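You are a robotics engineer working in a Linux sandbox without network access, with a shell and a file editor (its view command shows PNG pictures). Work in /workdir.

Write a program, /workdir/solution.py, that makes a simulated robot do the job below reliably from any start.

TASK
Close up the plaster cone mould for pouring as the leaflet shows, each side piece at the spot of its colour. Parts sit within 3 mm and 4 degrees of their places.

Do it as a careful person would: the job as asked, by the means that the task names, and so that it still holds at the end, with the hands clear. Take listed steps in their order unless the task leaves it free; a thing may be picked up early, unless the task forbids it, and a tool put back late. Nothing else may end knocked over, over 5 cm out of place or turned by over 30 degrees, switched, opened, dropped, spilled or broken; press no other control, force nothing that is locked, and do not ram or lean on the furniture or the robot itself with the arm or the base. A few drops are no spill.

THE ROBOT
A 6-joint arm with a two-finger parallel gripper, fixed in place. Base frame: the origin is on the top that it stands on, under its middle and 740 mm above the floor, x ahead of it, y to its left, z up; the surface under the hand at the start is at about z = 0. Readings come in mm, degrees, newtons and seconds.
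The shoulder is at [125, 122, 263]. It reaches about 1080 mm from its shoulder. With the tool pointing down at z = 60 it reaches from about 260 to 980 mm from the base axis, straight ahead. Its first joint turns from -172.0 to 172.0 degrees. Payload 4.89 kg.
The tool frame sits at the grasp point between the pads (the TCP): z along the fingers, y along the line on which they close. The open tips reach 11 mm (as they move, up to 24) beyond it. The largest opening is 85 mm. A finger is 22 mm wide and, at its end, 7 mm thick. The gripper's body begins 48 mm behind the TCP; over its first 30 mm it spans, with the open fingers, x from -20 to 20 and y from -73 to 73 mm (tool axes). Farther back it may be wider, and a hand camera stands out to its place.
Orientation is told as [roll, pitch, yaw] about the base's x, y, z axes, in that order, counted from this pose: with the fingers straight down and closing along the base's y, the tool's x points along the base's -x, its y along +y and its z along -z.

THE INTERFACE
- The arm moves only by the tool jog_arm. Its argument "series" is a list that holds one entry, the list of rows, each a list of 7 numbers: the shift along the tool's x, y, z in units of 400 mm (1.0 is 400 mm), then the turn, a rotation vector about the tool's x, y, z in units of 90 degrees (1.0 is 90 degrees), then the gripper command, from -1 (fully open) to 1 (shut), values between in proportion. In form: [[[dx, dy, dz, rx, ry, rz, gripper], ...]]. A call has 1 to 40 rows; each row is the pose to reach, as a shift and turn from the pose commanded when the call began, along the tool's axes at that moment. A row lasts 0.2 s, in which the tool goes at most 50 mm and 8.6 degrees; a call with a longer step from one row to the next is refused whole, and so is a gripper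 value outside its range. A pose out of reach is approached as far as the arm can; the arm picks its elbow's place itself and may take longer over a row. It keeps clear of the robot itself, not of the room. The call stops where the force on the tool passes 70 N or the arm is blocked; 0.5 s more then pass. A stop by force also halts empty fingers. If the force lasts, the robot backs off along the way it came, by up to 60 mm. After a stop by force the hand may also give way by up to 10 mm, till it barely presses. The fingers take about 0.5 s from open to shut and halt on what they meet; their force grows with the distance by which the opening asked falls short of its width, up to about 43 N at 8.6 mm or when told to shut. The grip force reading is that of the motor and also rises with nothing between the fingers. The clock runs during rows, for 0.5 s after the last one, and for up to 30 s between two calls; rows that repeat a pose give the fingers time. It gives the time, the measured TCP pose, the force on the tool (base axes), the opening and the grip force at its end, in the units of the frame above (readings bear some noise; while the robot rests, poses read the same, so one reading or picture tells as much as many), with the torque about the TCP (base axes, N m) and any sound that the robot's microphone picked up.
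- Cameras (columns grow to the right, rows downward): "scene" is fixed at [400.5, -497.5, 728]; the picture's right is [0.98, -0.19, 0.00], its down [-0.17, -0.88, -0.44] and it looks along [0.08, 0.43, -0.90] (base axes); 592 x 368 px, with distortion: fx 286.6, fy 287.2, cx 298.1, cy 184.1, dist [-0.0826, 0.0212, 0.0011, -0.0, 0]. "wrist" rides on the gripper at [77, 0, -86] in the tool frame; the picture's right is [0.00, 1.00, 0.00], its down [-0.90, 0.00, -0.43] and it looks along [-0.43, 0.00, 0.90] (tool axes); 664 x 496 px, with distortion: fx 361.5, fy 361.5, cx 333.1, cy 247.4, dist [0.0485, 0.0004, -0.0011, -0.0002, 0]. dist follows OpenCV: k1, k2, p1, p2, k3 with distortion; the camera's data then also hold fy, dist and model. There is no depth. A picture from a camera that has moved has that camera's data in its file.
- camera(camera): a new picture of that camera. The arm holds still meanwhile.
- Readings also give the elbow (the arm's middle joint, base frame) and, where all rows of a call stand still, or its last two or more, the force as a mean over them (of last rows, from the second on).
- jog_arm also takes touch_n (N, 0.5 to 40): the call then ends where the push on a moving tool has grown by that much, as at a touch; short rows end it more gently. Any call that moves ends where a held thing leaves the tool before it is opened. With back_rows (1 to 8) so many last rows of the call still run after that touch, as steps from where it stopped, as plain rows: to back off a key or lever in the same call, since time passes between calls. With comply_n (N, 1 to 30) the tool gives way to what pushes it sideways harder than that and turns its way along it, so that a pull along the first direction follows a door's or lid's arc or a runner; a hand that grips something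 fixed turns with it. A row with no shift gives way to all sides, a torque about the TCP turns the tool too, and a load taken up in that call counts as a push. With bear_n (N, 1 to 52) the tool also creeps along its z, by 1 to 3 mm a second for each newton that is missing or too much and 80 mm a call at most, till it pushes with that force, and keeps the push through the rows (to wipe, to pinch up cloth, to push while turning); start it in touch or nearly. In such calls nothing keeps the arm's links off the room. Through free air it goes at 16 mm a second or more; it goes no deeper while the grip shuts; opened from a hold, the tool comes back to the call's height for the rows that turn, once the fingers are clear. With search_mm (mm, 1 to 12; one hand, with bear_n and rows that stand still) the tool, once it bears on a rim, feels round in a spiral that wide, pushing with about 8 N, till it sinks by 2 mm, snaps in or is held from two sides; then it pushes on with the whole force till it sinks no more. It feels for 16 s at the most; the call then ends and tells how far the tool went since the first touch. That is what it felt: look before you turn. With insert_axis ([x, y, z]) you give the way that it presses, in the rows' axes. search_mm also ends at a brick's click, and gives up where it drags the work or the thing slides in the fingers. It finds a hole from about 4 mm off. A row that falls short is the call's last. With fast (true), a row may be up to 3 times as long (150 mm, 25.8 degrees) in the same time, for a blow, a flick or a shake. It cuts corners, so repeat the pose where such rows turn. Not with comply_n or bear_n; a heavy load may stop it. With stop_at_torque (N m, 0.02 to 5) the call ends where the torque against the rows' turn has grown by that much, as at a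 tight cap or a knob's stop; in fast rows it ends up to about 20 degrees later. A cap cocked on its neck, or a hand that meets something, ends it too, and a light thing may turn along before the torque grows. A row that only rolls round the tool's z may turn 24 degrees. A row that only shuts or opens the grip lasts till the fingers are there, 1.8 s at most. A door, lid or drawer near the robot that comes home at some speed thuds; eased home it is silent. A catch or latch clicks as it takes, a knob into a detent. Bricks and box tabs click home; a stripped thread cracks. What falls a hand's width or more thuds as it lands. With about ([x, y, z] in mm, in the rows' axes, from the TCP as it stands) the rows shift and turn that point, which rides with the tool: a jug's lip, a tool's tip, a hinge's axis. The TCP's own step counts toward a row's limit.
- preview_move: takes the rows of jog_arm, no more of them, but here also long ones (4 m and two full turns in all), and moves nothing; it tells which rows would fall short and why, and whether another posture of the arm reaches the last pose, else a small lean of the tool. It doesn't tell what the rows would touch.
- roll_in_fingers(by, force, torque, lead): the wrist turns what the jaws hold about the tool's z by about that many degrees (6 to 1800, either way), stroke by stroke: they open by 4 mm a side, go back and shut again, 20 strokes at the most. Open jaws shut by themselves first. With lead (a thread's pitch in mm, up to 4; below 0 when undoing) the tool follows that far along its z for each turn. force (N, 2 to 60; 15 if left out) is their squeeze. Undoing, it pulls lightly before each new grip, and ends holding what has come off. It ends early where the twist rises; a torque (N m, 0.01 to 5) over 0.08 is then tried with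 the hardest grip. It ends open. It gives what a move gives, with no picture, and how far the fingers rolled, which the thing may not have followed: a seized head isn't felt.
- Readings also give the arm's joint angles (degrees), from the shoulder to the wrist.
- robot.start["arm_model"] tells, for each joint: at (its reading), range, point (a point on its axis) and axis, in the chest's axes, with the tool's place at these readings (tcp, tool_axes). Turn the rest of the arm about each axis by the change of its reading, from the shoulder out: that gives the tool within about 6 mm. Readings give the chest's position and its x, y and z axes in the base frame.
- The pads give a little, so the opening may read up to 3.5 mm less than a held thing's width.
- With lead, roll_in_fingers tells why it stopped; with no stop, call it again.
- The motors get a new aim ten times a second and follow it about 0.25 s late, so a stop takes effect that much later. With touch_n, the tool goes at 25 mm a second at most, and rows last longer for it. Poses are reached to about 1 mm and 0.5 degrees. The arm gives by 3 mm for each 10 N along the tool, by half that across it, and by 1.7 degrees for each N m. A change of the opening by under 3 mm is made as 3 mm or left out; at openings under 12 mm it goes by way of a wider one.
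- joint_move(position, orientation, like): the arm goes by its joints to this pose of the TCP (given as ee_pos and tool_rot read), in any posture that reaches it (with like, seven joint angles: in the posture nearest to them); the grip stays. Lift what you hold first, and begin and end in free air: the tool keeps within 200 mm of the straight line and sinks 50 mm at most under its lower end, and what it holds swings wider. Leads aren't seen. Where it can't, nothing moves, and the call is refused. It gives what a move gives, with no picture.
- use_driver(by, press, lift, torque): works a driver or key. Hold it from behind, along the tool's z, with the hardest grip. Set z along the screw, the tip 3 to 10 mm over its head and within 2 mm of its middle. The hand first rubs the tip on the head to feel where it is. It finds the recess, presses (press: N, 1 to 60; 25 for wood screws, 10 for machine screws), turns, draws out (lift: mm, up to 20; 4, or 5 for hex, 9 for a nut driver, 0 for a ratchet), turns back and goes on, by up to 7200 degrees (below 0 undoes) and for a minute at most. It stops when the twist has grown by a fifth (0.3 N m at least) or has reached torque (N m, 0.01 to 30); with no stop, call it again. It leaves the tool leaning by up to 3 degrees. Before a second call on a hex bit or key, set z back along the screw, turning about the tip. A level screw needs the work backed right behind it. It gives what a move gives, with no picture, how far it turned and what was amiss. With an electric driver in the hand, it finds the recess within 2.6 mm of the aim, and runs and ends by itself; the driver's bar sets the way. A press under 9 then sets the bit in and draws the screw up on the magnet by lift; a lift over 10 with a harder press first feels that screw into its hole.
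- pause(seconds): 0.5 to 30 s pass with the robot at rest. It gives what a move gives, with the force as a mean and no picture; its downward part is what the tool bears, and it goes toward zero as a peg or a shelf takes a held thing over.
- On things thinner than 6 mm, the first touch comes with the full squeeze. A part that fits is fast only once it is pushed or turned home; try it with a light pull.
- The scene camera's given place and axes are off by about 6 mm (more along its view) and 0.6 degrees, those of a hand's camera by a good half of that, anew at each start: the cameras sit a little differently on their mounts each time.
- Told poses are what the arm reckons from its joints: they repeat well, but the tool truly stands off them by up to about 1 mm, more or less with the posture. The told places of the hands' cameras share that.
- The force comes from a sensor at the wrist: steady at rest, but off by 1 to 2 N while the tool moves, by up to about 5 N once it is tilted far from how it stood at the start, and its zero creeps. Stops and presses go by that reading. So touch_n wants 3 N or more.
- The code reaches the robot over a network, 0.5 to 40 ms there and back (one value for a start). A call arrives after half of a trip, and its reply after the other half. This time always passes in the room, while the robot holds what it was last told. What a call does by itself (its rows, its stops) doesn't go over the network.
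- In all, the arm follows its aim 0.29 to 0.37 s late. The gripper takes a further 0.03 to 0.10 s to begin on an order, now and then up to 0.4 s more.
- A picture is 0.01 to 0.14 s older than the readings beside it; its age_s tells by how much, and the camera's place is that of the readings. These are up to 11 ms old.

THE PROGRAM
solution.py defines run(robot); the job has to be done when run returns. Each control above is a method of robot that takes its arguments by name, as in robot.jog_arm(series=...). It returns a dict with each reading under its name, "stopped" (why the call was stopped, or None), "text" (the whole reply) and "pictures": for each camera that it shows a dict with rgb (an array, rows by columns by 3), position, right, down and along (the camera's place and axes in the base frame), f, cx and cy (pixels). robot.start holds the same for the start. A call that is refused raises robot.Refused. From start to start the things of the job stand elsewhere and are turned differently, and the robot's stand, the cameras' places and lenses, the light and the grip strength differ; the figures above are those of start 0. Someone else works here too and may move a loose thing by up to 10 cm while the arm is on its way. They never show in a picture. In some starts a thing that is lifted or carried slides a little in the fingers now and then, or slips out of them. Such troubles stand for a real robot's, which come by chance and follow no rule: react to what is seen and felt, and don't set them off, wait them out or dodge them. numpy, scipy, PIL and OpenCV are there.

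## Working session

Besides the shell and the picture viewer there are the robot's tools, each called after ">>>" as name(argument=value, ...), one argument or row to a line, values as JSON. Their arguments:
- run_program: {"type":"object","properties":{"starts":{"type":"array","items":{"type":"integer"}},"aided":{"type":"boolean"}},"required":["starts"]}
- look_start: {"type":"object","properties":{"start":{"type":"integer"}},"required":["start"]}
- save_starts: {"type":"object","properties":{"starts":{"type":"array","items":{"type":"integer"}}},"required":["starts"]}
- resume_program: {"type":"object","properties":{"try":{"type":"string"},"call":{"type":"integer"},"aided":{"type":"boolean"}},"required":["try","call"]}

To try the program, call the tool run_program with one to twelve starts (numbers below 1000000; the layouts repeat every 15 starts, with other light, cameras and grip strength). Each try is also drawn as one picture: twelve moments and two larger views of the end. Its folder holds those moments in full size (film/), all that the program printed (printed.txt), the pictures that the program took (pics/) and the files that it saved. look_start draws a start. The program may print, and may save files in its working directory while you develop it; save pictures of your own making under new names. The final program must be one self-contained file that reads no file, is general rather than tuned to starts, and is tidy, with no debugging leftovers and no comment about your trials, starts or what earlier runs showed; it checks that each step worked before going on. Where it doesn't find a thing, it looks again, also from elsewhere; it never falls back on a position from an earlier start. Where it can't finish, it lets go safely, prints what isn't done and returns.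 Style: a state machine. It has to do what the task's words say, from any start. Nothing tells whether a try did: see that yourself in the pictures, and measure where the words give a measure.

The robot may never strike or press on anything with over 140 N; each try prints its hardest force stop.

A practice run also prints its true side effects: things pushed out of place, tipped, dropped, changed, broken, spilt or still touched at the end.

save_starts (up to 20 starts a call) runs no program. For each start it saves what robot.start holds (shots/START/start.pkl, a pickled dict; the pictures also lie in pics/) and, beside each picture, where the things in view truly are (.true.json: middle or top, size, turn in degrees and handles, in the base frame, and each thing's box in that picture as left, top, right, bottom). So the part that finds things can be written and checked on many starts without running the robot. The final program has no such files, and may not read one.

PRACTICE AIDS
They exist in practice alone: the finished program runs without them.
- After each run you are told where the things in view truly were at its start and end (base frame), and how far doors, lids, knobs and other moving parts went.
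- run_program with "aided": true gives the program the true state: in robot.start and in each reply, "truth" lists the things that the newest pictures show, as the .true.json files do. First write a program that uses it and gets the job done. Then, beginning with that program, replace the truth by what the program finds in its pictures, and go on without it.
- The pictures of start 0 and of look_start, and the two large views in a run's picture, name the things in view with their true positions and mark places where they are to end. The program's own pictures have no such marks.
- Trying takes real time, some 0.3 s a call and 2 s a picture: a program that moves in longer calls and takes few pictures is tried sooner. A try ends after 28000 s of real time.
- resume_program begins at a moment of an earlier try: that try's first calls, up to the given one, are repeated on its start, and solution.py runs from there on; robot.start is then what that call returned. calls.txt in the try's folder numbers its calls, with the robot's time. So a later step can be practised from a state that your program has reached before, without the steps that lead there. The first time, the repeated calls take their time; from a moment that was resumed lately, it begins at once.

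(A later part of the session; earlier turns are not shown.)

```bash
cd /workdir && cat src/45_catalogue.py src/60_world.py src/78_scout.py; cat dev/t38.py dev/t39.py
```

```text
# ---------------------------------------------------------------- the things

class Thing:
    """A rigid thing. period is the least turn about z that leaves it alike, 0 if it is round, and
    lookalikes are the lesser turns that leave its outline much alike; cues tells the tones by which
    it is spotted, with the least area of each in mm2."""

    def __init__(self, name, mesh, period, cues, grips=(), lookalikes=(), spacing=2.5):
        self.name, self.mesh, self.period = name, mesh.finish(spacing), period
        self.cues, self.grips, self.lookalikes = cues, grips, lookalikes
        self.pose = None                            # where it is an obstacle
        self.place = None                           # where it was seen last
        self.sure = False

    @property
    def middle(self):
        return carry(self.pose, self.mesh.middle)

    def put(self, pose):
        self.pose, self.sure = pose, True
        self.place = self.middle

    def lose(self):
        self.pose, self.sure = None, False

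    def undersides(self, effort):
        """The directions, in its own frame, that may point down: upright at effort 0, on any face
        that bears it at 1, and any at 2."""
        if effort == 0:
            return [-Z]
        if effort == 1:
            planes, centre = self.mesh.hull.equations, self.mesh.surface.mean(axis=0)
            feet = centre - planes[:, :3] * (planes @ [*centre, 1])[:, None]
            downs = planes[(feet @ planes[:, :3].T + planes[:, 3]).max(axis=1) < 0.3, :3]
        else:
            downs = [heading(137.5 * k) * math.sqrt(1 - z * z) + Z * z for k, z in enumerate(np.linspace(-1, 1, 70))]
        if not self.period:
            downs = [Z * z - Y * math.hypot(x, y) for x, y, z in downs]
        kept = [-Z]
        for down in downs:
            if min(angle_between(down, other) for other in kept) > 8:
                kept.append(down)
        return kept

    def attitudes(self, effort):
        """The orientations in which to look for it."""
        for down in self.undersides(effort):
            axes = rotation_onto(down, -Z)
            girth = length(((self.mesh.corners - self.mesh.middle) @ axes.T)[:, :2]).max()
            period = self.period if abs(down[2]) > 0.999 else self.period or 360
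            steps = math.ceil(math.radians(period) * girth / (8, 8, 14)[effort])
            for yaw in np.linspace(0, period, max(steps, 1), endpoint=False):
                yield turn(Z * yaw) @ axes


class Part(Thing):
    """A part of the mould. seat is the height of its place in the foot's frame; it comes in by
    the stages, offsets from that place."""

    def __init__(self, name, mesh, period, cues, grips, seat, stages, lookalikes=()):
        super().__init__(name, mesh, period, cues, grips, lookalikes)
        self.seat, self.stages = frame(Z * seat), stages
        self.seated = False


@functools.lru_cache(maxsize=None)
def mould_mesh(foot, *parts):
    """The foot with these parts in their places."""
    mesh = Mesh().join(foot.mesh, frame())
    for part in parts:
        mesh.join(part.mesh, part.seat)
    return mesh.finish(3) if parts else foot.mesh


def mould_parts():
    """The parts in the leaflet's order."""
    pieces = [Part(f"{colour} piece", piece_mesh(q), 360, {SPOT_ORDER[q]: 40, WHITE: 500}, piece_grips(q), 28,
                   [heading(45 + 90 * q) * out + Z * up for out, up in ((28, 18), (5, 12), (0.6, 12))])
              for q, colour in enumerate(("red", "blue", "yellow", "green"))]
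    return [Part("tip insert", insert_mesh(), 0, {SALMON: 200}, insert_grips(), 20, [Z * 28, Z * 12]),
            *pieces,
            Part("hoop", hoop_mesh(), 180, {GREY: 250}, hoop_grips(), 78, [Z * 58, Z * 49], lookalikes=[90]),
            Part("cover", cover_mesh(), 0, {WHITE: 1200, PALE: 1200}, cover_grips(), 117, [Z * 22, Z * 10]),
            Part("funnel", funnel_mesh(), 0, {BLUE: 600}, funnel_grips(), 127, [Z * 41, Z * 30])]


# ---------------------------------------------------------------- what is known of the table

FOUND, DOUBTFUL = 0.55, 0.42                        # scores above which a match holds, below which it fails
SEEN_IN_HAND, DOUBTFUL_CLOSE_UP = 0.62, 0.33
WORK_AREA = (0, -330, 0)                            # where the search begins: in front of the leaflet


class Relief:
    """The heights of things over the table, on a grid."""
    CELL, HALF = 3.0, 1200

    def __init__(self, things):
        heights = np.zeros((round(2 * self.HALF / self.CELL),) * 2, np.float32)
        for thing in things:
            points = carry(thing.pose, thing.mesh.surface)
            np.maximum.at(heights, self.index(points), points[:, 2])
        self.heights = cv2.morphologyEx(heights, cv2.MORPH_CLOSE, np.ones((3, 3)))
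        self.narrowed = cv2.erode(self.heights, np.ones((3, 3)))

    def index(self, points):
        cells = np.clip(points[..., :2] + self.HALF, 0, 2 * self.HALF - self.CELL) / self.CELL
        return cells[..., 0].astype(int), cells[..., 1].astype(int)

    def widened(self):
        layers = [self.heights]
        for k in range(30):
            shape = cv2.MORPH_RECT if k % 2 else cv2.MORPH_CROSS
            layers.append(cv2.dilate(layers[-1], cv2.getStructuringElement(shape, (3, 3))))
        return np.array(layers)

    def highest(self, points, within):
        """The greatest height within a distance of each point."""
        layer = np.minimum(np.round(np.divide(within, self.CELL)), len(self.widened) - 1).astype(int)
        return self.widened[(layer, *self.index(points))]

    def rested(self, mesh, axes, middles):
        """The poses in which a mesh, so turned, comes to rest with its middle over these places."""
        points = np.vstack([thinned(mesh.corners, 40), thinned(mesh.surface, 40)]) @ axes.T
        poses = np.repeat(frame(axes=axes)[None], len(middles), axis=0)
        poses[:, :2, 3] = (middles - axes @ mesh.middle)[:, :2]
        under = self.narrowed[self.index(points + poses[:, None, :3, 3])] - points[:, 2]
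        poses[:, 2, 3] = np.maximum(under.max(axis=1), -(mesh.corners @ axes[2]).min())
        return poses


class World:
    """The things with their poses; finds them in views and tells distances to them."""

    def __init__(self):
        self.stand = Thing("robot's stand", stand_mesh(), 360, {}, spacing=5)
        self.stand.put(frame())
        self.leaflet = Thing("leaflet", leaflet_mesh(), 360, {}, leaflet_grips(), spacing=4)
        self.foot = Thing("foot", foot_mesh(), 360, {WHITE: 8000, PALE: 5000}, lookalikes=[90, 180, 270])
        self.parts = mould_parts()
        self.hoop = self.parts[5]
        self.clutter = [Thing("block", block_mesh(), 90, {BROWN: 2000}),
                        *(Thing("plaster cone", cast_mesh(), 0, {WHITE: 800, PALE: 800}) for _ in range(2))]
        self.things = [self.stand, self.leaflet, self.foot, *self.parts, *self.clutter]
        self.footings = [np.zeros(2)]

    @property
    def mould(self):
        return [self.foot] + [part for part in self.parts if part.seated]

    def besides(self, *excepted):
        return [t for t in self.things if t.pose is not None and t not in excepted]

    def screens(self, thing):
        """The things that may hide this one."""
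        return [t for t in self.besides(*(self.mould if thing is self.foot else [thing])) if t.sure]

    def shape_of(self, thing):
        """The mesh by which a thing is known in pictures: the foot's includes the parts on it."""
        return mould_mesh(*self.mould) if thing is self.foot else thing.mesh

    def measure(self, thing, views, reaches=FAR, play=None, guess=None):
        """The match of a thing to some views, fitted from its known pose or from a guess."""
        return refit(self.shape_of(thing), thing.pose if guess is None else guess, views, reaches,
                     self.screens(thing), play)

    def put(self, thing, pose):
        if thing is self.foot:
            for part in self.mould[1:]:
                part.put(pose @ (part.seat if thing.pose is None else inverse(thing.pose) @ part.pose))
        thing.put(pose)

    def clearance(self, balls, things):
        """The least gap between balls (x, y, z, radius) and things, up to 40."""
        gap = 40.0
        for thing in things:
            near = balls[length(balls[:, :3] - thing.middle) < thing.mesh.radius + balls[:, 3] + gap]
            if len(near):
                distances = thing.mesh.tree.query(carry(inverse(thing.pose), near[:, :3]),
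                                                  distance_upper_bound=near[:, 3].max() + max(gap, 0))[0]
                gap = min(gap, (distances - near[:, 3]).min())
        return gap

    def outside(self):
        """A function that tells how far points lie outside the part of the table on which things
        have been seen to stand."""
        sides = ConvexHull(self.footings, qhull_options="QJ").equations
        return lambda points: (points[..., :2] @ sides[:, :2].T + sides[:, 2]).max(axis=-1)

    def is_over_bare_table(self, thing, pose):
        return Relief(self.besides(thing)).highest(carry(pose, thing.mesh.surface), 3).max() == 0

    def error_of(self, part):
        """How far a part is from its place in the mould, in mm and in degrees."""
        off = inverse(self.foot.pose @ part.seat) @ part.pose
        yaw = (bearing(off[:3, 0]) + part.period / 2) % part.period - part.period / 2 if part.period else 0
        return np.array([length(carry(off, part.mesh.middle) - part.mesh.middle), math.hypot(yaw, tilt_of(off))])

    def seeds(self, thing, view):
        """The pixels in the middle of those patches of a thing's tones that nothing else explains."""
        for tone, least in thing.cues.items():
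            mask = view.tones[tone].copy()
            for other in self.screens(thing) if tone in NEUTRAL_TONES else [self.leaflet] * self.leaflet.sure:
                mask &= cv2.dilate(view.silhouette(other.mesh, other.pose).astype(np.uint8), np.ones((5, 5))) == 0
            closed = cv2.morphologyEx(mask.astype(np.uint8), cv2.MORPH_CLOSE, np.ones((3, 3)))
            for patches in (closed, cv2.morphologyEx(closed, cv2.MORPH_OPEN, np.ones((6, 6)))):
                _, _, stats, middles = cv2.connectedComponentsWithStats(patches)
                for area, pixel in zip(stats[1:, cv2.CC_STAT_AREA], middles[1:]):
                    scale = view.pixel_size(view.on_level(pixel, thing.mesh.middle[2]))
                    if scale < 2.2 and least < area * scale ** 2 < 5 * thing.mesh.radius ** 2:
                        yield pixel

    def search(self, thing, view, effort, hints=()):
        """The best match for a thing anywhere in a view, also round the points given as hints."""
        others, mesh = self.screens(thing), self.shape_of(thing)
        relief = Relief([t for t in others if t in self.mould or effort and t not in (self.stand, self.leaflet)])
        offsets = disc_grid(min(mesh.radius, 50), 3.5)
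        pixels, trials = [], []
        for pixel in (*self.seeds(thing, view), *map(view.project, hints)):
            if any(length(pixel - other) < 8 for other in pixels):
                continue
            pixels.append(pixel)
            for axes in thing.attitudes(effort):
                middle = view.on_level(pixel, mesh.middle[2])
                middle = view.on_level(pixel, carry(relief.rested(mesh, axes, middle[None])[0], mesh.middle)[2])
                trials.append(best_shift(mesh, relief.rested(mesh, axes, middle + offsets), view))
        trials.sort(key=lambda trial: -trial[0])
        matches = [refit(mesh, pose, [view], (6, 5, 4, 3, 2, 2), others) for _, pose in trials[:(5, 10, 25)[effort]]]
        best = max((m for m in matches if m.share > 0.75), key=lambda m: m.score, default=Match(0, 0, None))
        return self.best_turn(thing, best, [view]) if best.score > DOUBTFUL else best

    def best_turn(self, thing, seen, views):
        """The best of a match and those of its quarter turns that have much the same outline."""
        guesses = [seen.pose @ frame(axes=turn(Z * yaw)) for yaw in thing.lookalikes]
        return max([seen] + [self.measure(thing, views, NEAR, None, guess) for guess in guesses], key=lambda m: m.score)

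    def find(self, thing, view, effort=0, hints=()):
        """Searches a view and notes the thing's pose if it is there."""
        best = self.search(thing, view, effort, hints)
        if best.score > FOUND:
            self.put(thing, best.pose)
            if stands_on_table(best.pose):
                self.footings.append(thing.middle[:2])
        return best.score > FOUND

    def find_leaflet(self, views):
        """Lays the leaflet's board over the white in the views, from coarse to fine, and fits its edges."""
        board = np.array([(x, -96.5 + 150.5 * t, 4 + 261 * t)
                          for x in np.linspace(-200, 200, 9) for t in np.linspace(0.04, 0.96, 6)])
        front, mesh, camera = unit([0, -261, 150.5]), self.leaflet.mesh, views[0].camera

        def best_place(yaw, places):
            axes, cover = turn(Z * yaw), 0
            points = places[:, None] + board @ axes.T
            for view in views:
                towards = view.eye - points
                areas = np.maximum(towards @ axes @ front, 0) / length(towards) ** 3
                cover = cover + (view.paper[view.index(points)] * areas).sum(axis=1)
            return cover.max(), yaw, tuple(places[cover.argmax()])

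        trials = [best_place(yaw, disc_grid(900, 35)) for yaw in range(0, 360, 8)]
        for most, spin, step in ((6, 3, 12), (3, 1, 4)):
            trials = [max(best_place(yaw + k * spin, place + disc_grid(4 * step, step)) for k in range(-2, 3))
                      for _, yaw, place in sorted(trials)[-most:]]
        _, yaw, place = max(trials)
        mount = camera.mount
        pose = fit(mesh, frame(place, turn(Z * yaw)), views, ON_TABLE, (20, 16, 12, *FAR), calibrate=True)
        seen = refit(mesh, pose, views, NEAR)
        if seen.score < DOUBTFUL or seen.share < 0.3:
            camera.mount = mount
            return False
        self.leaflet.put(seen.pose)
        return True

    def review(self, view, *excepted):
        """Checks the things that a view shows well, and looks for those that aren't where they were.
        Tells whether any has moved."""
        moved = False
        for thing in self.besides(self.stand, self.leaflet, *self.mould[1:], *excepted):
            before = thing.middle
            seen = match(self.shape_of(thing), thing.pose, view, self.screens(thing))
            if seen.share < 0.7 or view.pixel_size(before) > 1.8 or thing.sure and seen.score > FOUND:
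                continue
            seen = self.measure(thing, [view])
            if seen.score > FOUND:
                self.put(thing, seen.pose)
            elif seen.score < DOUBTFUL:
                thing.sure = False
                self.find(thing, view)
            moved |= length(thing.middle - before) > 8
        return moved

# ---------------------------------------------------------------- looking for things

class Scout:
    """Takes the camera over the table to find things."""

    def __init__(self, pilot):
        self.pilot, self.arm, self.world = pilot, pilot.arm, pilot.world
        cells = self.arm.shoulder * (1, 1, 0) + disc_grid(1000, 50)
        self.cells = cells[(cells[:, 0] > -250) & (Relief([self.world.stand]).highest(cells, 65) == 0)]
        self.covered = np.zeros(len(self.cells), bool)

    def look_round(self, swing, tilt):
        """Views to all sides from high over the table, with the hand tilted sideways."""
        arm, views = self.arm, []
        arm.go(shifted(arm.tool, Z * max(0, 430 - arm.tool[2, 3])))
        for roll in (-90, 0, 90, 165):
            arm.follow(arm.swept(arm.tool, arm.tool_at([swing, 520, 480, 0, tilt, roll])))
            views.append(arm.look())
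        return views

    def look_at_leaflet(self):
        """A view of the whole leaflet from its front, taken without swinging the shoulder past it."""
        arm, camera, leaflet = self.arm, self.arm.camera, self.world.leaflet
        corners, front = carry(leaflet.pose, leaflet.mesh.corners), leaflet.pose[:3, :3] @ unit([0, -1, 1])

        def fault(tool):
            lens = tool @ camera.mount
            local = carry(inverse(lens), corners)
            pixels = local[:, :2] / np.maximum(local[:, 2:], 1) * camera.focal + camera.centre
            spread = np.abs(pixels / camera.size / (0.5, 0.42) - 1).max()
            return (max(spread, 0.8) + angle_between(lens[:3, 3] - leaflet.middle, front) / 150
                    + length(lens[:3, 3] - leaflet.middle) / 3000)

        arm.go(shifted(arm.tool, Z * max(0, 430 - arm.tool[2, 3])))
        postures = itertools.product([arm.posture_of(arm.tool)[0]], (400, 520, 640), (440, 560), (-30, 0, 30),
                                     (-40, -20, 0, 20, 40), range(-165, 166, 15))
        arm.follow(arm.swept(arm.tool, min(filter(arm.reaches, map(arm.tool_at, postures)), key=fault)))
        return arm.look()

    def search_in(self, view, wanted, effort):
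        """Looks in a view for all that is missing, and harder for the wanted things."""
        world = self.world
        for thing in (world.foot, *world.parts, *world.clutter):
            if not thing.sure:
                world.find(thing, view)
        for thing in wanted:
            if not thing.sure and (effort or not thing.period):
                world.find(thing, view, 1)
        shown = [view.shows(self.cells + offset, [world.stand, world.leaflet])
                 for offset in (Z * 95, X * 35, X * -35, Y * 35, Y * -35)]
        self.covered |= np.all(shown, axis=0) & (length(self.cells - view.eye) < 680)

    def sweep(self, wanted, focus, effort=0):
        """Looks the table over, outwards from focus, till the wanted things and all that stands
        between them have been seen."""
        world, cells = self.world, self.cells
        remoteness = length((cells - focus) @ world.leaflet.pose[:3, :3] * (0.55, 1, 0))
        from_leaflet = np.abs(carry(inverse(world.leaflet.pose), cells)[:, :2]) - (210, 96)
        passed = (from_leaflet < 40).all(axis=1) | (remoteness > 620)
        while True:
            left = ~self.covered & ~passed
            if all(thing.sure for thing in wanted):
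                left &= (world.outside()(cells) < 70) | (from_leaflet < (150, 0)).all(axis=1)
            if not left.any():
                return all(thing.sure for thing in wanted)
            first = cells[np.where(left, remoteness, math.inf).argmin()]
            passed |= length(cells - first) < 75
            view = self.pilot.look_at(cells[left & (length(cells - first) < 260)].mean(axis=0), 450)
            if view:
                self.search_in(view, wanted, effort)

    def views_of(self, point, distance, sides, slope=65):
        """Views of a point from several sides, counted from the robot's."""
        outward = bearing(point - self.arm.shoulder)
        views = (self.pilot.look_at(point, distance, outward + side, slope) for side in sides)
        return (view for view in views if view)

    def confirm(self, thing):
        """Fixes the pose of a thing from three sides, and tells whether they all bear it out."""
        seen = self.world.measure(thing, list(self.views_of(thing.middle, 260, (-100, 0, 100))))
        if seen.score > FOUND:
            self.world.put(thing, seen.pose)
        else:
            thing.lose()
        return thing.sure

    def update(self, *excepted):
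        """Looks for the things that were seen to have left their places, and forgets those that
        have gone."""
        for thing in self.world.besides(*self.world.mould, *excepted):
            if not thing.sure:
                views = self.views_of(thing.place, 400, (0, 120), 75)
                if not any(self.world.find(thing, view, 0, [thing.place]) for view in views):
                    thing.lose()

    def hunt(self, thing):
        """Looks for a thing where it was last seen, from several sides, and then all over the table."""
        world = self.world
        if thing.place is not None:
            place = thing.place
            for k, view in enumerate(self.views_of(place, 380, (0, 100, -100, 180, 50), 75)):
                world.review(view, thing)
                for effort in range(2 if k < 2 else 3):
                    found = world.find(thing, view, effort, [place])
                    if found and (stands_on_table(thing.pose) or self.confirm(thing)):
                        return True
            thing.lose()
        for _ in range(2):
            self.covered[:] = False
            focus = carry(world.leaflet.pose, WORK_AREA) if thing.place is None else thing.place
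            if self.sweep([thing], focus, 1) and self.confirm(thing):
                return True
        return False
"""offline: random fallen poses -> can the planner bring the part home?"""
from jb import *
import re
def chain(J,part,log):
    W=J.world
    for k in range(5):
        J.part=part; t0=time.time(); st=J.plan(); dt=time.time()-t0
        if st is not State.PICK: log.append(f'FAIL({dt:.0f}s)'); return False
        m=J.move; p=J.part; goal=m.base.pose@m.target
        log.append(f"{'' if p is part else p.name+':'}{'seat' if m.base is W.foot else 'park%.0f'%tilt_of(goal)}/w{m.grip.width:.0f}({dt:.0f}s)")
        if m.base is W.foot: return True
        p.put(goal)
    return False
def fallen(J,part,dice):
    W=J.world; downs=part.undersides(1); others=W.besides(part); rel=Relief(others)
    while True:
        d=downs[dice.integers(1,len(downs))]
        axes=turn(Z*dice.uniform(0,360))@rotation_onto(d,-Z)
        at=W.foot.middle*(1,1,0)+heading(dice.uniform(0,360))*dice.uniform(100,210)
        pose=frame((at-axes@part.mesh.middle)*(1,1,0)-Z*(part.mesh.corners@axes[2]).min(),axes)
        if rel.highest(carry(pose,part.mesh.surface),0).max()==0 and W.outside()(at)<0: return pose
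if __name__=='__main__':
    import io,contextlib
    names=sys.argv[1].split(','); N=int(sys.argv[2]); seed=int(sys.argv[3]); runs=sorted(glob.glob('/workdir/runs/028_*')); ok=0
    for i in ([int(a) for a in sys.argv[4:]] or range(N)):
        dice=np.random.default_rng([seed,i]); run=runs[dice.integers(len(runs))]; name=names[i%len(names)]
        n=int(re.search(r'\[ *(\d+) +\d+s\] LOCATE '+name,open(run+'/log.txt').read())[1])
        r,J,v=job_at(run,n+2); part=r.thing(name); pose=fallen(J,part,dice); part.put(pose); log=[]
        d=(-pose[2,:3]).round(1); rel=(inverse(J.world.foot.pose)@pose); mid=part.middle
        with contextlib.redirect_stdout(io.StringIO()): res=chain(J,part,log)
        ok+=res; print(i,run[-3:],name,'down',d,'at',mid.round(),'from foot',carry(rel,part.mesh.middle)[:2].round(),' '.join(log),flush=True)
    print(ok,'ok')
from t38 import *
def why(J,part):
    W=J.world; P=J.pilot; c=collections.Counter(); ok=[]
    for g in part.grips:
        tool=part.pose@g.tool
        if tool[2,2]>-0.3: continue
        if g.tool[2,2]>-0.15: continue
        shut=hand_at(tool,g.width)
        if (shut[:,2]-shut[:,3]).min()<2: c['table']+=1; continue
        if P.strain(tool)==math.inf: c['reach']+=1; continue
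        poses=[backed(tool,b) for b in (0,10,22,40,70,100)]
        if not all(map(J.arm.reaches,poses)): c['reach back']+=1; continue
        if min(P.gap(p,g.width+18,[part]) for p in poses)<1: c['self']+=1; continue
        if min(P.gap(p,g.width+18,W.besides(part)) for p in poses)<3: c['others']+=1; continue
        ok.append(g)
    goals=P.parking_goals(part,-Z)
    print('   at',part.middle.round(),'picks',dict(c),'ok',len(ok),'places',[g[1][:2,3].round() for g in goals[::18]])
    for m in itertools.islice(P.moves(part,goals,3,18,J.grip_uses),6):
        R=Route(P,part,inverse(m.grip.tool),m)
        print('      pick',J.arm.posture_of(part.pose@m.grip.tool).round(),'put',J.arm.posture_of(m.target@m.grip.tool).round(),'way',P.way_to(backed(part.pose@m.grip.tool,100)) is not None,'chain',R.places() is not None,'route',R.poses() is not None, 'yaw',round(R.yaw))
names=sys.argv[1].split(','); seed=int(sys.argv[2]); runs=sorted(glob.glob('/workdir/runs/028_*'))
for i in map(int,sys.argv[3:]):
    dice=np.random.default_rng([seed,i]); run=runs[dice.integers(len(runs))]; name=names[i%len(names)]
    n=int(re.search(r'\[ *(\d+) +\d+s\] LOCATE '+name,open(run+'/log.txt').read())[1])
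    r,J,v=job_at(run,n+2); part=r.thing(name); part.put(fallen(J,part,dice)); print(i,name,(-part.pose[2,:3]).round(1),'foot',J.world.foot.middle)
    for k in range(2):
        why(J,part); J.part=part
        if J.plan() is not State.PICK: break
        J.part.put(J.move.base.pose@J.move.target)
```

```bash
cd /workdir && cat src/70_arm.py; cat dev/wrap.py; cat dev/jb.py dev/ed.py; nproc
```

```text
# ---------------------------------------------------------------- the arm

UPPER_ARM, FOREARM, SIDE_STEP, WRIST_LINK, HAND_LENGTH = 425.0, 392.0, 134.0, 100.0, 242.0
HOUSING_OFFSET, HOUSING_RADIUS = 145.0, 70.0
MAST = np.array([-80.0, -168.0, 0.0])
POSTURE_LIMITS = np.array([(-108, 122), (150, 1000), (-200, 800), (-40, 70), (-55, 55), (-168, 168)]).T
TOOL_DOWN = np.diag([-1.0, 1.0, -1.0])


class Halted(Exception):
    """A step could not be carried through."""


def straight(start, goal, spacing=8.0):
    """Poses on the straight line between two poses, without the first."""
    shift, spin = goal[:3, 3] - start[:3, 3], rotvec_of(goal @ inverse(start))
    n = math.ceil(max(length(shift) / spacing, length(spin) / spacing * 3, 1))
    return [frame(start[:3, 3] + shift * k / n, turn(spin * k / n) @ start[:3, :3]) for k in range(1, n + 1)]


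class Arm:
    """Kinematics and moves. A posture is the swing of the first joint, the wrist's reach and
    height from the shoulder, and the hand's pitch, sideways tilt and roll."""

    def __init__(self, robot):
        self.robot = robot
        self.shoulder = np.add(robot.start["chest position"], robot.start["arm_model"]["point"][0])
        self.read(robot.start)
        self.asked_opening = FULL_OPENING
        self.camera = Camera(robot.start["pictures"]["wrist"], self.tool)

    def read(self, reply):
        axes = Rotation.from_euler("xyz", reply["tool_rot"], degrees=True).as_matrix() @ TOOL_DOWN
        self.tool = frame(reply["ee_pos"], axes)
        self.opening = reply["grip_width"]
        self.stopped = reply.get("stopped")

    def look(self):
        picture = self.robot.camera(camera="wrist")["pictures"]["wrist"]
        return View(self.camera, picture, self.tool[:3, 3], self.opening)

    def posture_of(self, tool):
        x, _, z = tool[:3, :3].T
        wrist = tool[:3, 3] - HAND_LENGTH * z - self.shoulder
        swing = bearing(wrist) - math.degrees(math.asin(SIDE_STEP / max(math.hypot(*wrist[:2]), SIDE_STEP)))
        out, left = heading(swing), heading(swing + 90)
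        pitch = math.atan2(z @ out, -z[2])
        link = out * math.cos(pitch) + Z * math.sin(pitch)
        angles = pitch, math.asin(max(-1, min(1, z @ left))), math.atan2(tool[:3, 1] @ link, -link @ x)
        return np.array([swing, wrist @ out, wrist[2], *np.degrees(angles)])

    def tool_at(self, posture):
        swing, reach, height, pitch, tilt, roll = posture
        axes = turn(Z * swing) @ turn(-Y * pitch) @ turn(X * tilt) @ TOOL_DOWN @ turn(Z * roll)
        wrist = self.shoulder + heading(swing) * reach + heading(swing + 90) * SIDE_STEP + Z * height
        return frame(wrist + HAND_LENGTH * axes[:, 2], axes)

    @staticmethod
    def joints_at(posture):
        """The elbow and the forearm's end, from the shoulder, in the plane of the swing."""
        _, reach, height, pitch = posture[:4]
        wrist = np.array([reach, 0, height]) - WRIST_LINK * heading(pitch)[[0, 2, 1]]
        span = length(wrist)
        rise = math.acos(min(1, (UPPER_ARM ** 2 + span ** 2 - FOREARM ** 2) / (2 * UPPER_ARM * span)))
        return turn(-Y * math.degrees(rise)) @ wrist * UPPER_ARM / span, wrist

    def leeway(self, tool):
        """By about how many mm a pose is within the arm's reach and clear of the robot's body and mast."""
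        posture = self.posture_of(tool)
        swing, reach, height, pitch = posture[:4]
        elbow, wrist = self.joints_at(posture)
        mast = turn(-Z * swing) @ (MAST - self.shoulder)
        return min(length(wrist) - 200, 808 - length(wrist),
                   2 * (np.diff([POSTURE_LIMITS[0], posture, POSTURE_LIMITS[1]], axis=0)).min(),
                   wrist[0] - np.interp(wrist[2], (-100, 0, 80, 200), (180, 170, 140, 85)),
                   max(height - 350, reach - 240 + 1.3 * pitch),
                   max(2 * (swing + 105.5), reach - 395),
                   max(mast[0], math.hypot(max(elbow[0] - mast[0], 0), min(mast[1] - 24, 0)) - 104))

    def reaches(self, tool):
        return self.leeway(tool) > 0

    def links(self, tool):
        """Balls (x, y, z, radius) that cover the arm; the first is the shoulder's housing."""
        posture = self.posture_of(tool)
        elbow, wrist = self.joints_at(posture)
        parts = np.arange(1, 9)[:, None] / 8
        middles = np.vstack([Y * HOUSING_OFFSET, wrist + Y * 30, wrist + Y * SIDE_STEP,
                             elbow * parts + Y * 138, wrist + (elbow - wrist) * parts])
        return np.c_[carry(frame(self.shoulder, turn(Z * posture[0])), middles),
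                     [HOUSING_RADIUS, 62, 62] + [60] * 8 + [52] * 8]

    def stretched(self, tool):
        """The same pose, but with the arm reaching well out."""
        return self.tool_at(np.maximum(self.posture_of(tool), (-180, 500, -999, -180, -180, -180)))

    def swept(self, start, goal):
        """Poses between two poses, even in posture, without the first."""
        first, last = self.posture_of(start), self.posture_of(goal)
        change = np.abs(last - first)
        way = math.radians(change[0]) * (max(first[1], last[1]) + 150) + change[1] + change[2]
        n = math.ceil(max(way / 8, (change[0] + change[3:].sum()) / 2, 1))
        return [self.tool_at(first + (last - first) * k / n) for k in range(1, n + 1)]

    def run_along(self, path, pace, rest=0, **options):
        """Runs along closely spaced poses, by pace mm a row at most, and rests for some rows at
        the end. Tells whether it got there; if not, stopped tells why."""
        path = list(path)
        while path:
            path[:1] = straight(self.tool, path[0], min(pace / 2, 8))
            here, rows, last, ahead = inverse(self.tool), [], np.zeros(6), np.zeros(6)
            while path and len(rows) < 38 - rest and length(ahead[3:]) < 150:
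                aim = path.pop(0)
                row = np.r_[carry(here, aim[:3, 3]), rotvec_of(here @ aim)]
                if length((row - last)[:3]) > pace or length((row - last)[3:]) > min(8.3, pace / 3 + 2):
                    rows, last = rows + [ahead], ahead
                ahead = row
            rows += [ahead] * (1 if path else 1 + rest)
            grip = 1 - 2 * self.asked_opening / FULL_OPENING
            series = [[*(row[:3] / 400).tolist(), *(row[3:] / 90).tolist(), grip] for row in rows]
            try:
                self.read(self.robot.jog_arm(series=[series], **options))
            except self.robot.Refused as refusal:
                self.stopped = f"a move was refused: {refusal}"
            if length((aim - self.tool)[:3, 3]) > 8 or length(rotvec_of(aim @ inverse(self.tool))) > 4:
                self.stopped = self.stopped or "the arm fell short of its goal"
            if self.stopped:
                return False
        return True

    def follow(self, path, pace=40.0, **options):
        if not self.run_along(path, pace, **options):
            raise Halted(self.stopped)

    def go(self, goal, pace=40.0):
        self.follow(straight(self.tool, goal, min(pace / 2, 8)), pace)

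    def feel(self, goal, touch, pace=4.0):
        """Goes straight towards goal till it touches something; tells whether it got there."""
        return self.run_along(straight(self.tool, goal, pace / 2), pace, touch_n=touch)

    def settle(self, goal, within=0.3):
        """Goes to goal, and again while the joints' friction leaves it aside of it."""
        for _ in range(4):
            self.go(goal, 12)
            if length((goal - self.tool)[:2, 3]) < within:
                break

    def set_fingers(self, opening):
        self.asked_opening = float(np.clip(opening, 0, FULL_OPENING))
        self.run_along([self.tool], 10, rest=2)



# ================= dev wrapper
import pickle, time, traceback
_TN={'foot':'mould foot','tip insert':'mould tip insert','red piece':'red spotted mould piece','blue piece':'blue spotted mould piece','yellow piece':'yellow spotted mould piece','green piece':'green spotted mould piece','hoop':'mould hoop','cover':'mould cover','funnel':'pouring funnel','leaflet':'leaflet','block':'drilled block'}
STOP_AT=None
PROBE=0
def run(robot):
    np.set_printoptions(suppress=True,linewidth=200,precision=1)
    F=open('log.txt','w',buffering=1); S={'n':0,'t':0,'truth':{},'force':None}; shots={}
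    def L(*a): print(f"[{S['n']:3d} {S['t']:5.0f}s]",*a,file=F)
    class Proxy:
        start=robot.start; Refused=robot.Refused
        def jog_arm(s,**k):
            r=robot.jog_arm(**k); S['n']+=1; S['t']=r['t']; S['force']=r['wrist_force']
            if r['stopped']: L('   stop:',r['stopped'][:70],np.array(r['ee_pos']),np.array(r['wrist_force']))
            elif 'short' in r['text'] or 'sound' in r['text']: L('   text:',[l for l in r['text'].split('\n') if 'short' in l or 'sound' in l],np.array(r['ee_pos']),np.array(r['joint angles']))
            return r
        def camera(s,**k):
            r=robot.camera(**k); S['n']+=1
            for t in r.get('truth') or []: S['truth'][t['name']]=t
            p=r['pictures']['wrist']
            shots[S['n']]=dict(pic={k:v for k,v in p.items() if k!='rgb'},ee=job.arm.tool[:3,3].copy(),w=job.arm.opening,truth=r.get('truth'),
                mount=job.arm.camera.mount.copy(),white=job.arm.camera.white.copy(),hold=job.hold,part=job.part and job.part.name,
                poses=[(t.pose,t.sure,getattr(t,'seated',False)) for t in job.world.things])
            return r
    job=Job(Proxy()); W=job.world
    def d(p): return f'{p[:3,3]} {rotvec_of(p)}'
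    def tr(t):
        x=S['truth'].get(_TN.get(t.name)); return f" true {x['centre']} {x['yaw']} {x.get('tilt')}" if x else ''
    def desc(t): return f'{t.name} {t.middle} yaw {bearing(t.pose[:3,0]):.1f} tilt {tilt_of(t.pose):.1f}'+tr(t) if t.pose is not None else f'{t.name} none'
    def hook(cls,name,after,before=None):
        f=cls.__dict__[name] if isinstance(cls,type) else globals()[name]
        def g(*a,**k):
            b=before(*a,**k) if before else None
            try: r=f(*a,**k)
            except Halted as e:
                if not getattr(e,'logged',0): L('  HALT in',name,':',e); e.logged=1
                raise
            try:
                if after: after(r,b,*a,**k)
            except Exception as e: L('   (log error)',name,repr(e))
            return r
        if isinstance(cls,type): setattr(cls,name,g)
        else: globals()[name]=g
    for st in State:
        if st.name!='DONE': hook(Job,st.name.lower(),None,lambda j,st=st:L(st.name,j.part.name if j.part else '',f'cpu {time.process_time():.0f}'))
    hook(World,'search',lambda r,b,w,t,v,e,h=():r.score>.4 and L(f'   search {t.name} e{e} {r.score:.2f} {carry(r.pose,t.mesh.middle)} tilt {tilt_of(r.pose):.0f}',tr(t)))
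    hook(World,'review',lambda r,b,w,v,*x:[L('   review:',desc(t),t.sure) for t,(p,s) in zip(w.things,b) if t.pose is not p or t.sure!=s],lambda w,*a:[(t.pose,t.sure) for t in w.things])
    hook(World,'find_leaflet',lambda r,b,w,v:L('   leaflet',r,desc(w.leaflet)))
    hook(Pilot,'look_at',lambda r,b,p,t,*a:L('   look_at',t,a[:1],'NONE' if r is None else job.arm.posture_of(r.tool).round()))
    hook(Job,'move_leaflet',lambda r,b,j,g:L('   slid',desc(W.leaflet),'goal',g[-1][:3,3]))
    hook(Job,'calibrate',lambda r,b,j:(L('   mount',d(inverse(j.arm.camera.told_mount)@j.arm.camera.mount)),[L('      ',desc(t)) for t in W.things if t.pose is None or 'cone' in t.name]))
    M={'all':[]}
    def ms(r,b,w,t,v,*a):
        M['all'].append(r)
        import sys
        caller=sys._getframe(2).f_code.co_name
        if caller in('watch','review','approach','best_turn','<listcomp>') or t.pose is None: return
        off=f' off {d(inverse(W.foot.pose@t.seat)@r.pose)}' if getattr(t,'seated',0) else ''
        L(f'   measure {t.name} n{len(v)} {r.score:.2f} sh {r.share:.2f} moved {carry(r.pose,t.mesh.middle)-t.middle}{off}',tr(t))
    hook(World,'measure',ms)
    hook(Job,'plan',lambda r,b,j:L('   move',j.move.base.name,desc(j.part),'pick',j.arm.posture_of(j.part.pose@j.move.grip.tool).round(),'put',j.arm.posture_of(j.move.base.pose@j.move.target@j.move.grip.tool).round(),'open',round(j.move.opening),'cost',j.move.grip.cost))
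    _w=Job.watch
    dice=np.random.default_rng(int(robot.start['pictures']['wrist']['rgb'].sum()))
    drops={W.parts[k].name:dice.uniform(25,130) for k in (dice.integers(0,5),dice.integers(5,8))[:PROBE]}
    def watch(j):
        M['all']=[]
        p=j.arm.tool@j.hold
        if j.part.name in drops and carry(p,j.part.mesh.corners)[:,2].min()>25 and length((carry(p,j.part.mesh.middle)-W.foot.middle)[:2])<drops[j.part.name]+30*(j.part.period>0):
            L('   PROBE drop',j.part.name,carry(p,j.part.mesh.middle),'foot',W.foot.middle); print('probe:',j.part.name); del drops[j.part.name]
            j.arm.set_fingers(j.move.grip.width+25); j.arm.set_fingers(j.move.grip.squeeze)
        try: return _w(j)
        finally: L(f"   watch {'/'.join(f'{m.score:.2f}' for m in M['all'])} sh {M['all'][0].share:.2f} w {j.arm.opening:.1f} hold {d(j.hold@j.move.grip.tool)} low {carry(j.part.pose,j.part.mesh.corners)[:,2].min():.1f} at {j.part.middle}",tr(j.part),'Fz',S['force'][2])
    Job.watch=watch
    hook(Job,'approach',lambda r,b,j,st:L(f"   align {M['all'][-1].score:.2f} sh {M['all'][-1].share:.2f} foot moved {d(inverse(b)@W.foot.pose)} part off {d(inverse(j.move.base.pose@j.move.target)@j.part.pose)}"),lambda j,st:W.foot.pose)
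    hook(Job,'let_go',None,lambda j:L(f"   let go, off {d(inverse(j.move.base.pose@j.move.target)@j.part.pose)}"))
    Job.give_up=staticmethod(lambda r,f=Job.give_up:(L('GIVE UP',r),f(r))[1])
    if STOP_AT: setattr(Job,STOP_AT,lambda j:(L('   all:'),[L('      ',desc(t)) for t in W.things[1:]],State.DONE)[2])
    try: job.run()
    except Exception as e: L(traceback.format_exc()); print('CRASH',repr(e))
    finally:
        L('END',f'cpu {time.process_time():.0f}'); pickle.dump(dict(shots=shots,start={k:robot.start[k] for k in ('ee_pos','tool_rot','pictures')}),open('shots.pkl','wb')); F.close()
from rv import *
class _R: pass
def job_at(run,n):
    r=Run(run); n=min(r.shots,key=lambda k:abs(k-n)); s=int(r.dir.split('start')[-1])
    rb=_R(); rb.start=pickle.load(open(f'/workdir/shots/{s%15}/start.pkl','rb'))
    J=Job(rb); r.W=J.world; v=r.view(n); W=r.world(n); J.arm.camera=r.cam; J.arm.tool=v.tool; x=r.shots[n]; J.arm.opening=x['w']; J.hold=x['hold']
    if x['part']: J.part=r.thing(x['part'])
    W0=[p for p,_,_ in r.shots[min(k for k in r.shots if r.shots[k]['part'])]['poses']] if x['part'] else [t.pose for t in W.things]
    W.footings+=[carry(p,t.mesh.middle)[:2] for t,p in zip(W.things,W0) if p is not None]+[carry(W.leaflet.pose,(x,-60,0))[:2] for x in (-200,200)]
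    return r,J,v
def sub(f,a,b):
    p='/workdir/src/'+f; s=open(p).read(); assert s.count(a)==1,(f,a,s.count(a))
    open(p,'w').write(s.replace(a,b))
2
```

```bash
cd /workdir/dev && (time python t38.py red,blue 16 0 > /tmp/a.txt 2>&1 &) ; time python t38.py yellow,green 16 1 > /tmp/b.txt 2>&1; sleep 30; cat /tmp/a.txt /tmp/b.txt
```

```text
0 211 red down [-0.  0.  1.] at [391. -81.  48.] from foot [  27. -178.] park90/w53(2s) park0/w53(0s) seat/w36(1s)
1 207 blue down [ 0.2 -1.   0. ] at [ 468. -202.   24.] from foot [  18. -176.] park0/w47(1s) seat/w36(1s)
2 212 red down [-1.  -0.1 -0. ] at [ 553. -301.   24.] from foot [-153.   -5.] park90/w56(2s) park0/w56(1s) seat/w36(1s)
3 207 blue down [-0.  1. -0.] at [ 407. -217.   30.] from foot [  79. -161.] park90/w47(2s) park0/w47(1s) seat/w36(1s)
4 206 red down [-0.2 -1.   0. ] at [ 298. -282.   23.] from foot [130. -73.] park90/w53(1s) park90/w53(1s) park0/w53(1s) seat/w36(1s)
5 209 blue down [ 0.2 -1.   0. ] at [ 615. -256.   24.] from foot [  90. -144.] yellow piece:park0/w36(3s) park90/w47(1s) park90/w47(1s) park90/w47(1s) park90/w47(1s)
6 206 red down [-0.7 -0.6  0.2] at [ 274. -315.   19.] from foot [159. -43.] park101/w78(1s) park101/w78(1s) park101/w78(1s) park101/w78(1s) park101/w78(1s)
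7 210 blue down [ 1.   0.1 -0. ] at [ 513. -246.   23.] from foot [ -95. -159.] park0/w55(1s) seat/w36(0s)
8 204 red down [-0.2 -1.   0. ] at [ 353. -195.   23.] from foot [ -15. -176.] park0/w53(1s) seat/w36(1s)
9 204 blue down [ 1.   0.1 -0. ] at [ 642. -413.   23.] from foot [151. 145.] park90/w55(1s) park0/w55(1s) seat/w36(1s)
10 204 red down [-0.  1. -0.] at [ 368. -292.   31.] from foot [  78. -144.] park90/w53(1s) park90/w53(1s) park90/w53(2s) park0/w53(1s) seat/w36(1s)
11 202 blue down [-0.  1. -0.] at [ 390. -222.   30.] from foot [-138.  -81.] park90/w47(1s) park90/w47(2s) park90/w47(1s) park90/w47(1s) park90/w47(1s)
12 212 red down [-0.7 -0.6  0.2] at [ 401. -353.   19.] from foot [-108. -159.] green piece:park0/w36(3s) park101/w78(1s) park101/w78(1s) park101/w78(1s) park101/w78(1s)
13 209 blue down [ 0.8 -0.6  0.2] at [ 294. -299.   20.] from foot [ 67. 178.] park103/w75(1s) park103/w75(1s) park103/w75(3s) park103/w75(2s) park103/w75(2s)
14 208 red down [-0.7 -0.6  0.2] at [408. 535.  19.] from foot [  37. -146.] park0/w78(0s) seat/w36(1s)
15 209 blue down [ 0.2 -1.   0. ] at [ 557. -186.   24.] from foot [163. -91.] park90/w47(1s) park90/w47(1s) park90/w47(1s) park90/w47(1s) park90/w47(1s)
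10 ok
0 206 yellow down [-0.7 -0.7  0. ] at [ 563. -177.   24.] from foot [-146. -143.] park0/w60(2s) seat/w36(1s)
1 207 green down [-0. -1.  0.] at [ 615. -310.   24.] from foot [-130.  -71.] park0/w53(1s) seat/w36(1s)
2 208 yellow down [-1.  0. -0.] at [314. 623.  24.] from foot [141. -70.] park90/w45(1s) park90/w45(1s) park90/w45(1s) park90/w45(1s) park90/w45(1s)
3 206 green down [ 0.2  1.  -0. ] at [ 244. -283.   19.] from foot [184. -80.] hoop:park0/w16(2s) FAIL(0s)
4 208 yellow down [ 0. -0.  1.] at [410. 398.  48.] from foot [ -98. -123.] park90/w45(2s) park0/w45(1s) seat/w36(1s)
5 210 green down [ 1. -0.  0.] at [ 247. -365.   27.] from foot [182. -69.] park0/w44(1s) seat/w36(1s)
6 209 yellow down [-1.  0. -0.] at [ 474. -227.   24.] from foot [127.  -5.] park0/w45(1s) seat/w36(1s)
7 210 green down [-0. -1.  0.] at [ 461. -236.   24.] from foot [ -45. -173.] park0/w53(1s) seat/w36(1s)
8 201 yellow down [-1.  0. -0.] at [690.  56.  24.] from foot [146. -67.] park0/w45(1s) seat/w36(1s)
9 204 green down [-0.  0.  1.] at [ 667. -360.   48.] from foot [ 93. 161.] park90/w44(2s) park0/w44(1s) seat/w36(1s)
10 203 yellow down [-0.7 -0.7  0. ] at [ 591. -453.   24.] from foot [168. -69.] park0/w60(1s) seat/w36(1s)
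11 211 green down [ 0.2  1.  -0. ] at [ 492. -135.   19.] from foot [ 124. -117.] FAIL(0s)
12 211 yellow down [-0.7 -0.7  0. ] at [403. -50.  24.] from foot [   7. -152.] park90/w60(1s) park90/w60(1s) park0/w56(1s) seat/w36(1s)
13 204 green down [-1.   0.1 -0. ] at [ 672. -203.   25.] from foot [-62. 139.] park90/w44(1s) park90/w44(1s) park90/w44(1s) park0/w44(1s) seat/w36(1s)
14 211 yellow down [0.6 0.7 0.3] at [343.  25.  21.] from foot [ -88. -168.] park106/w60(1s) park106/w60(2s) park106/w60(2s) park106/w60(2s) park106/w60(2s)
15 204 green down [-0. -1.  0.] at [ 487. -444.   24.] from foot [207.  -2.] park0/w53(1s) seat/w36(1s)
12 ok
real	1m12.641s
user	1m5.641s
sys	0m4.759s

real	1m30.342s
user	1m26.884s
sys	0m6.332s
```

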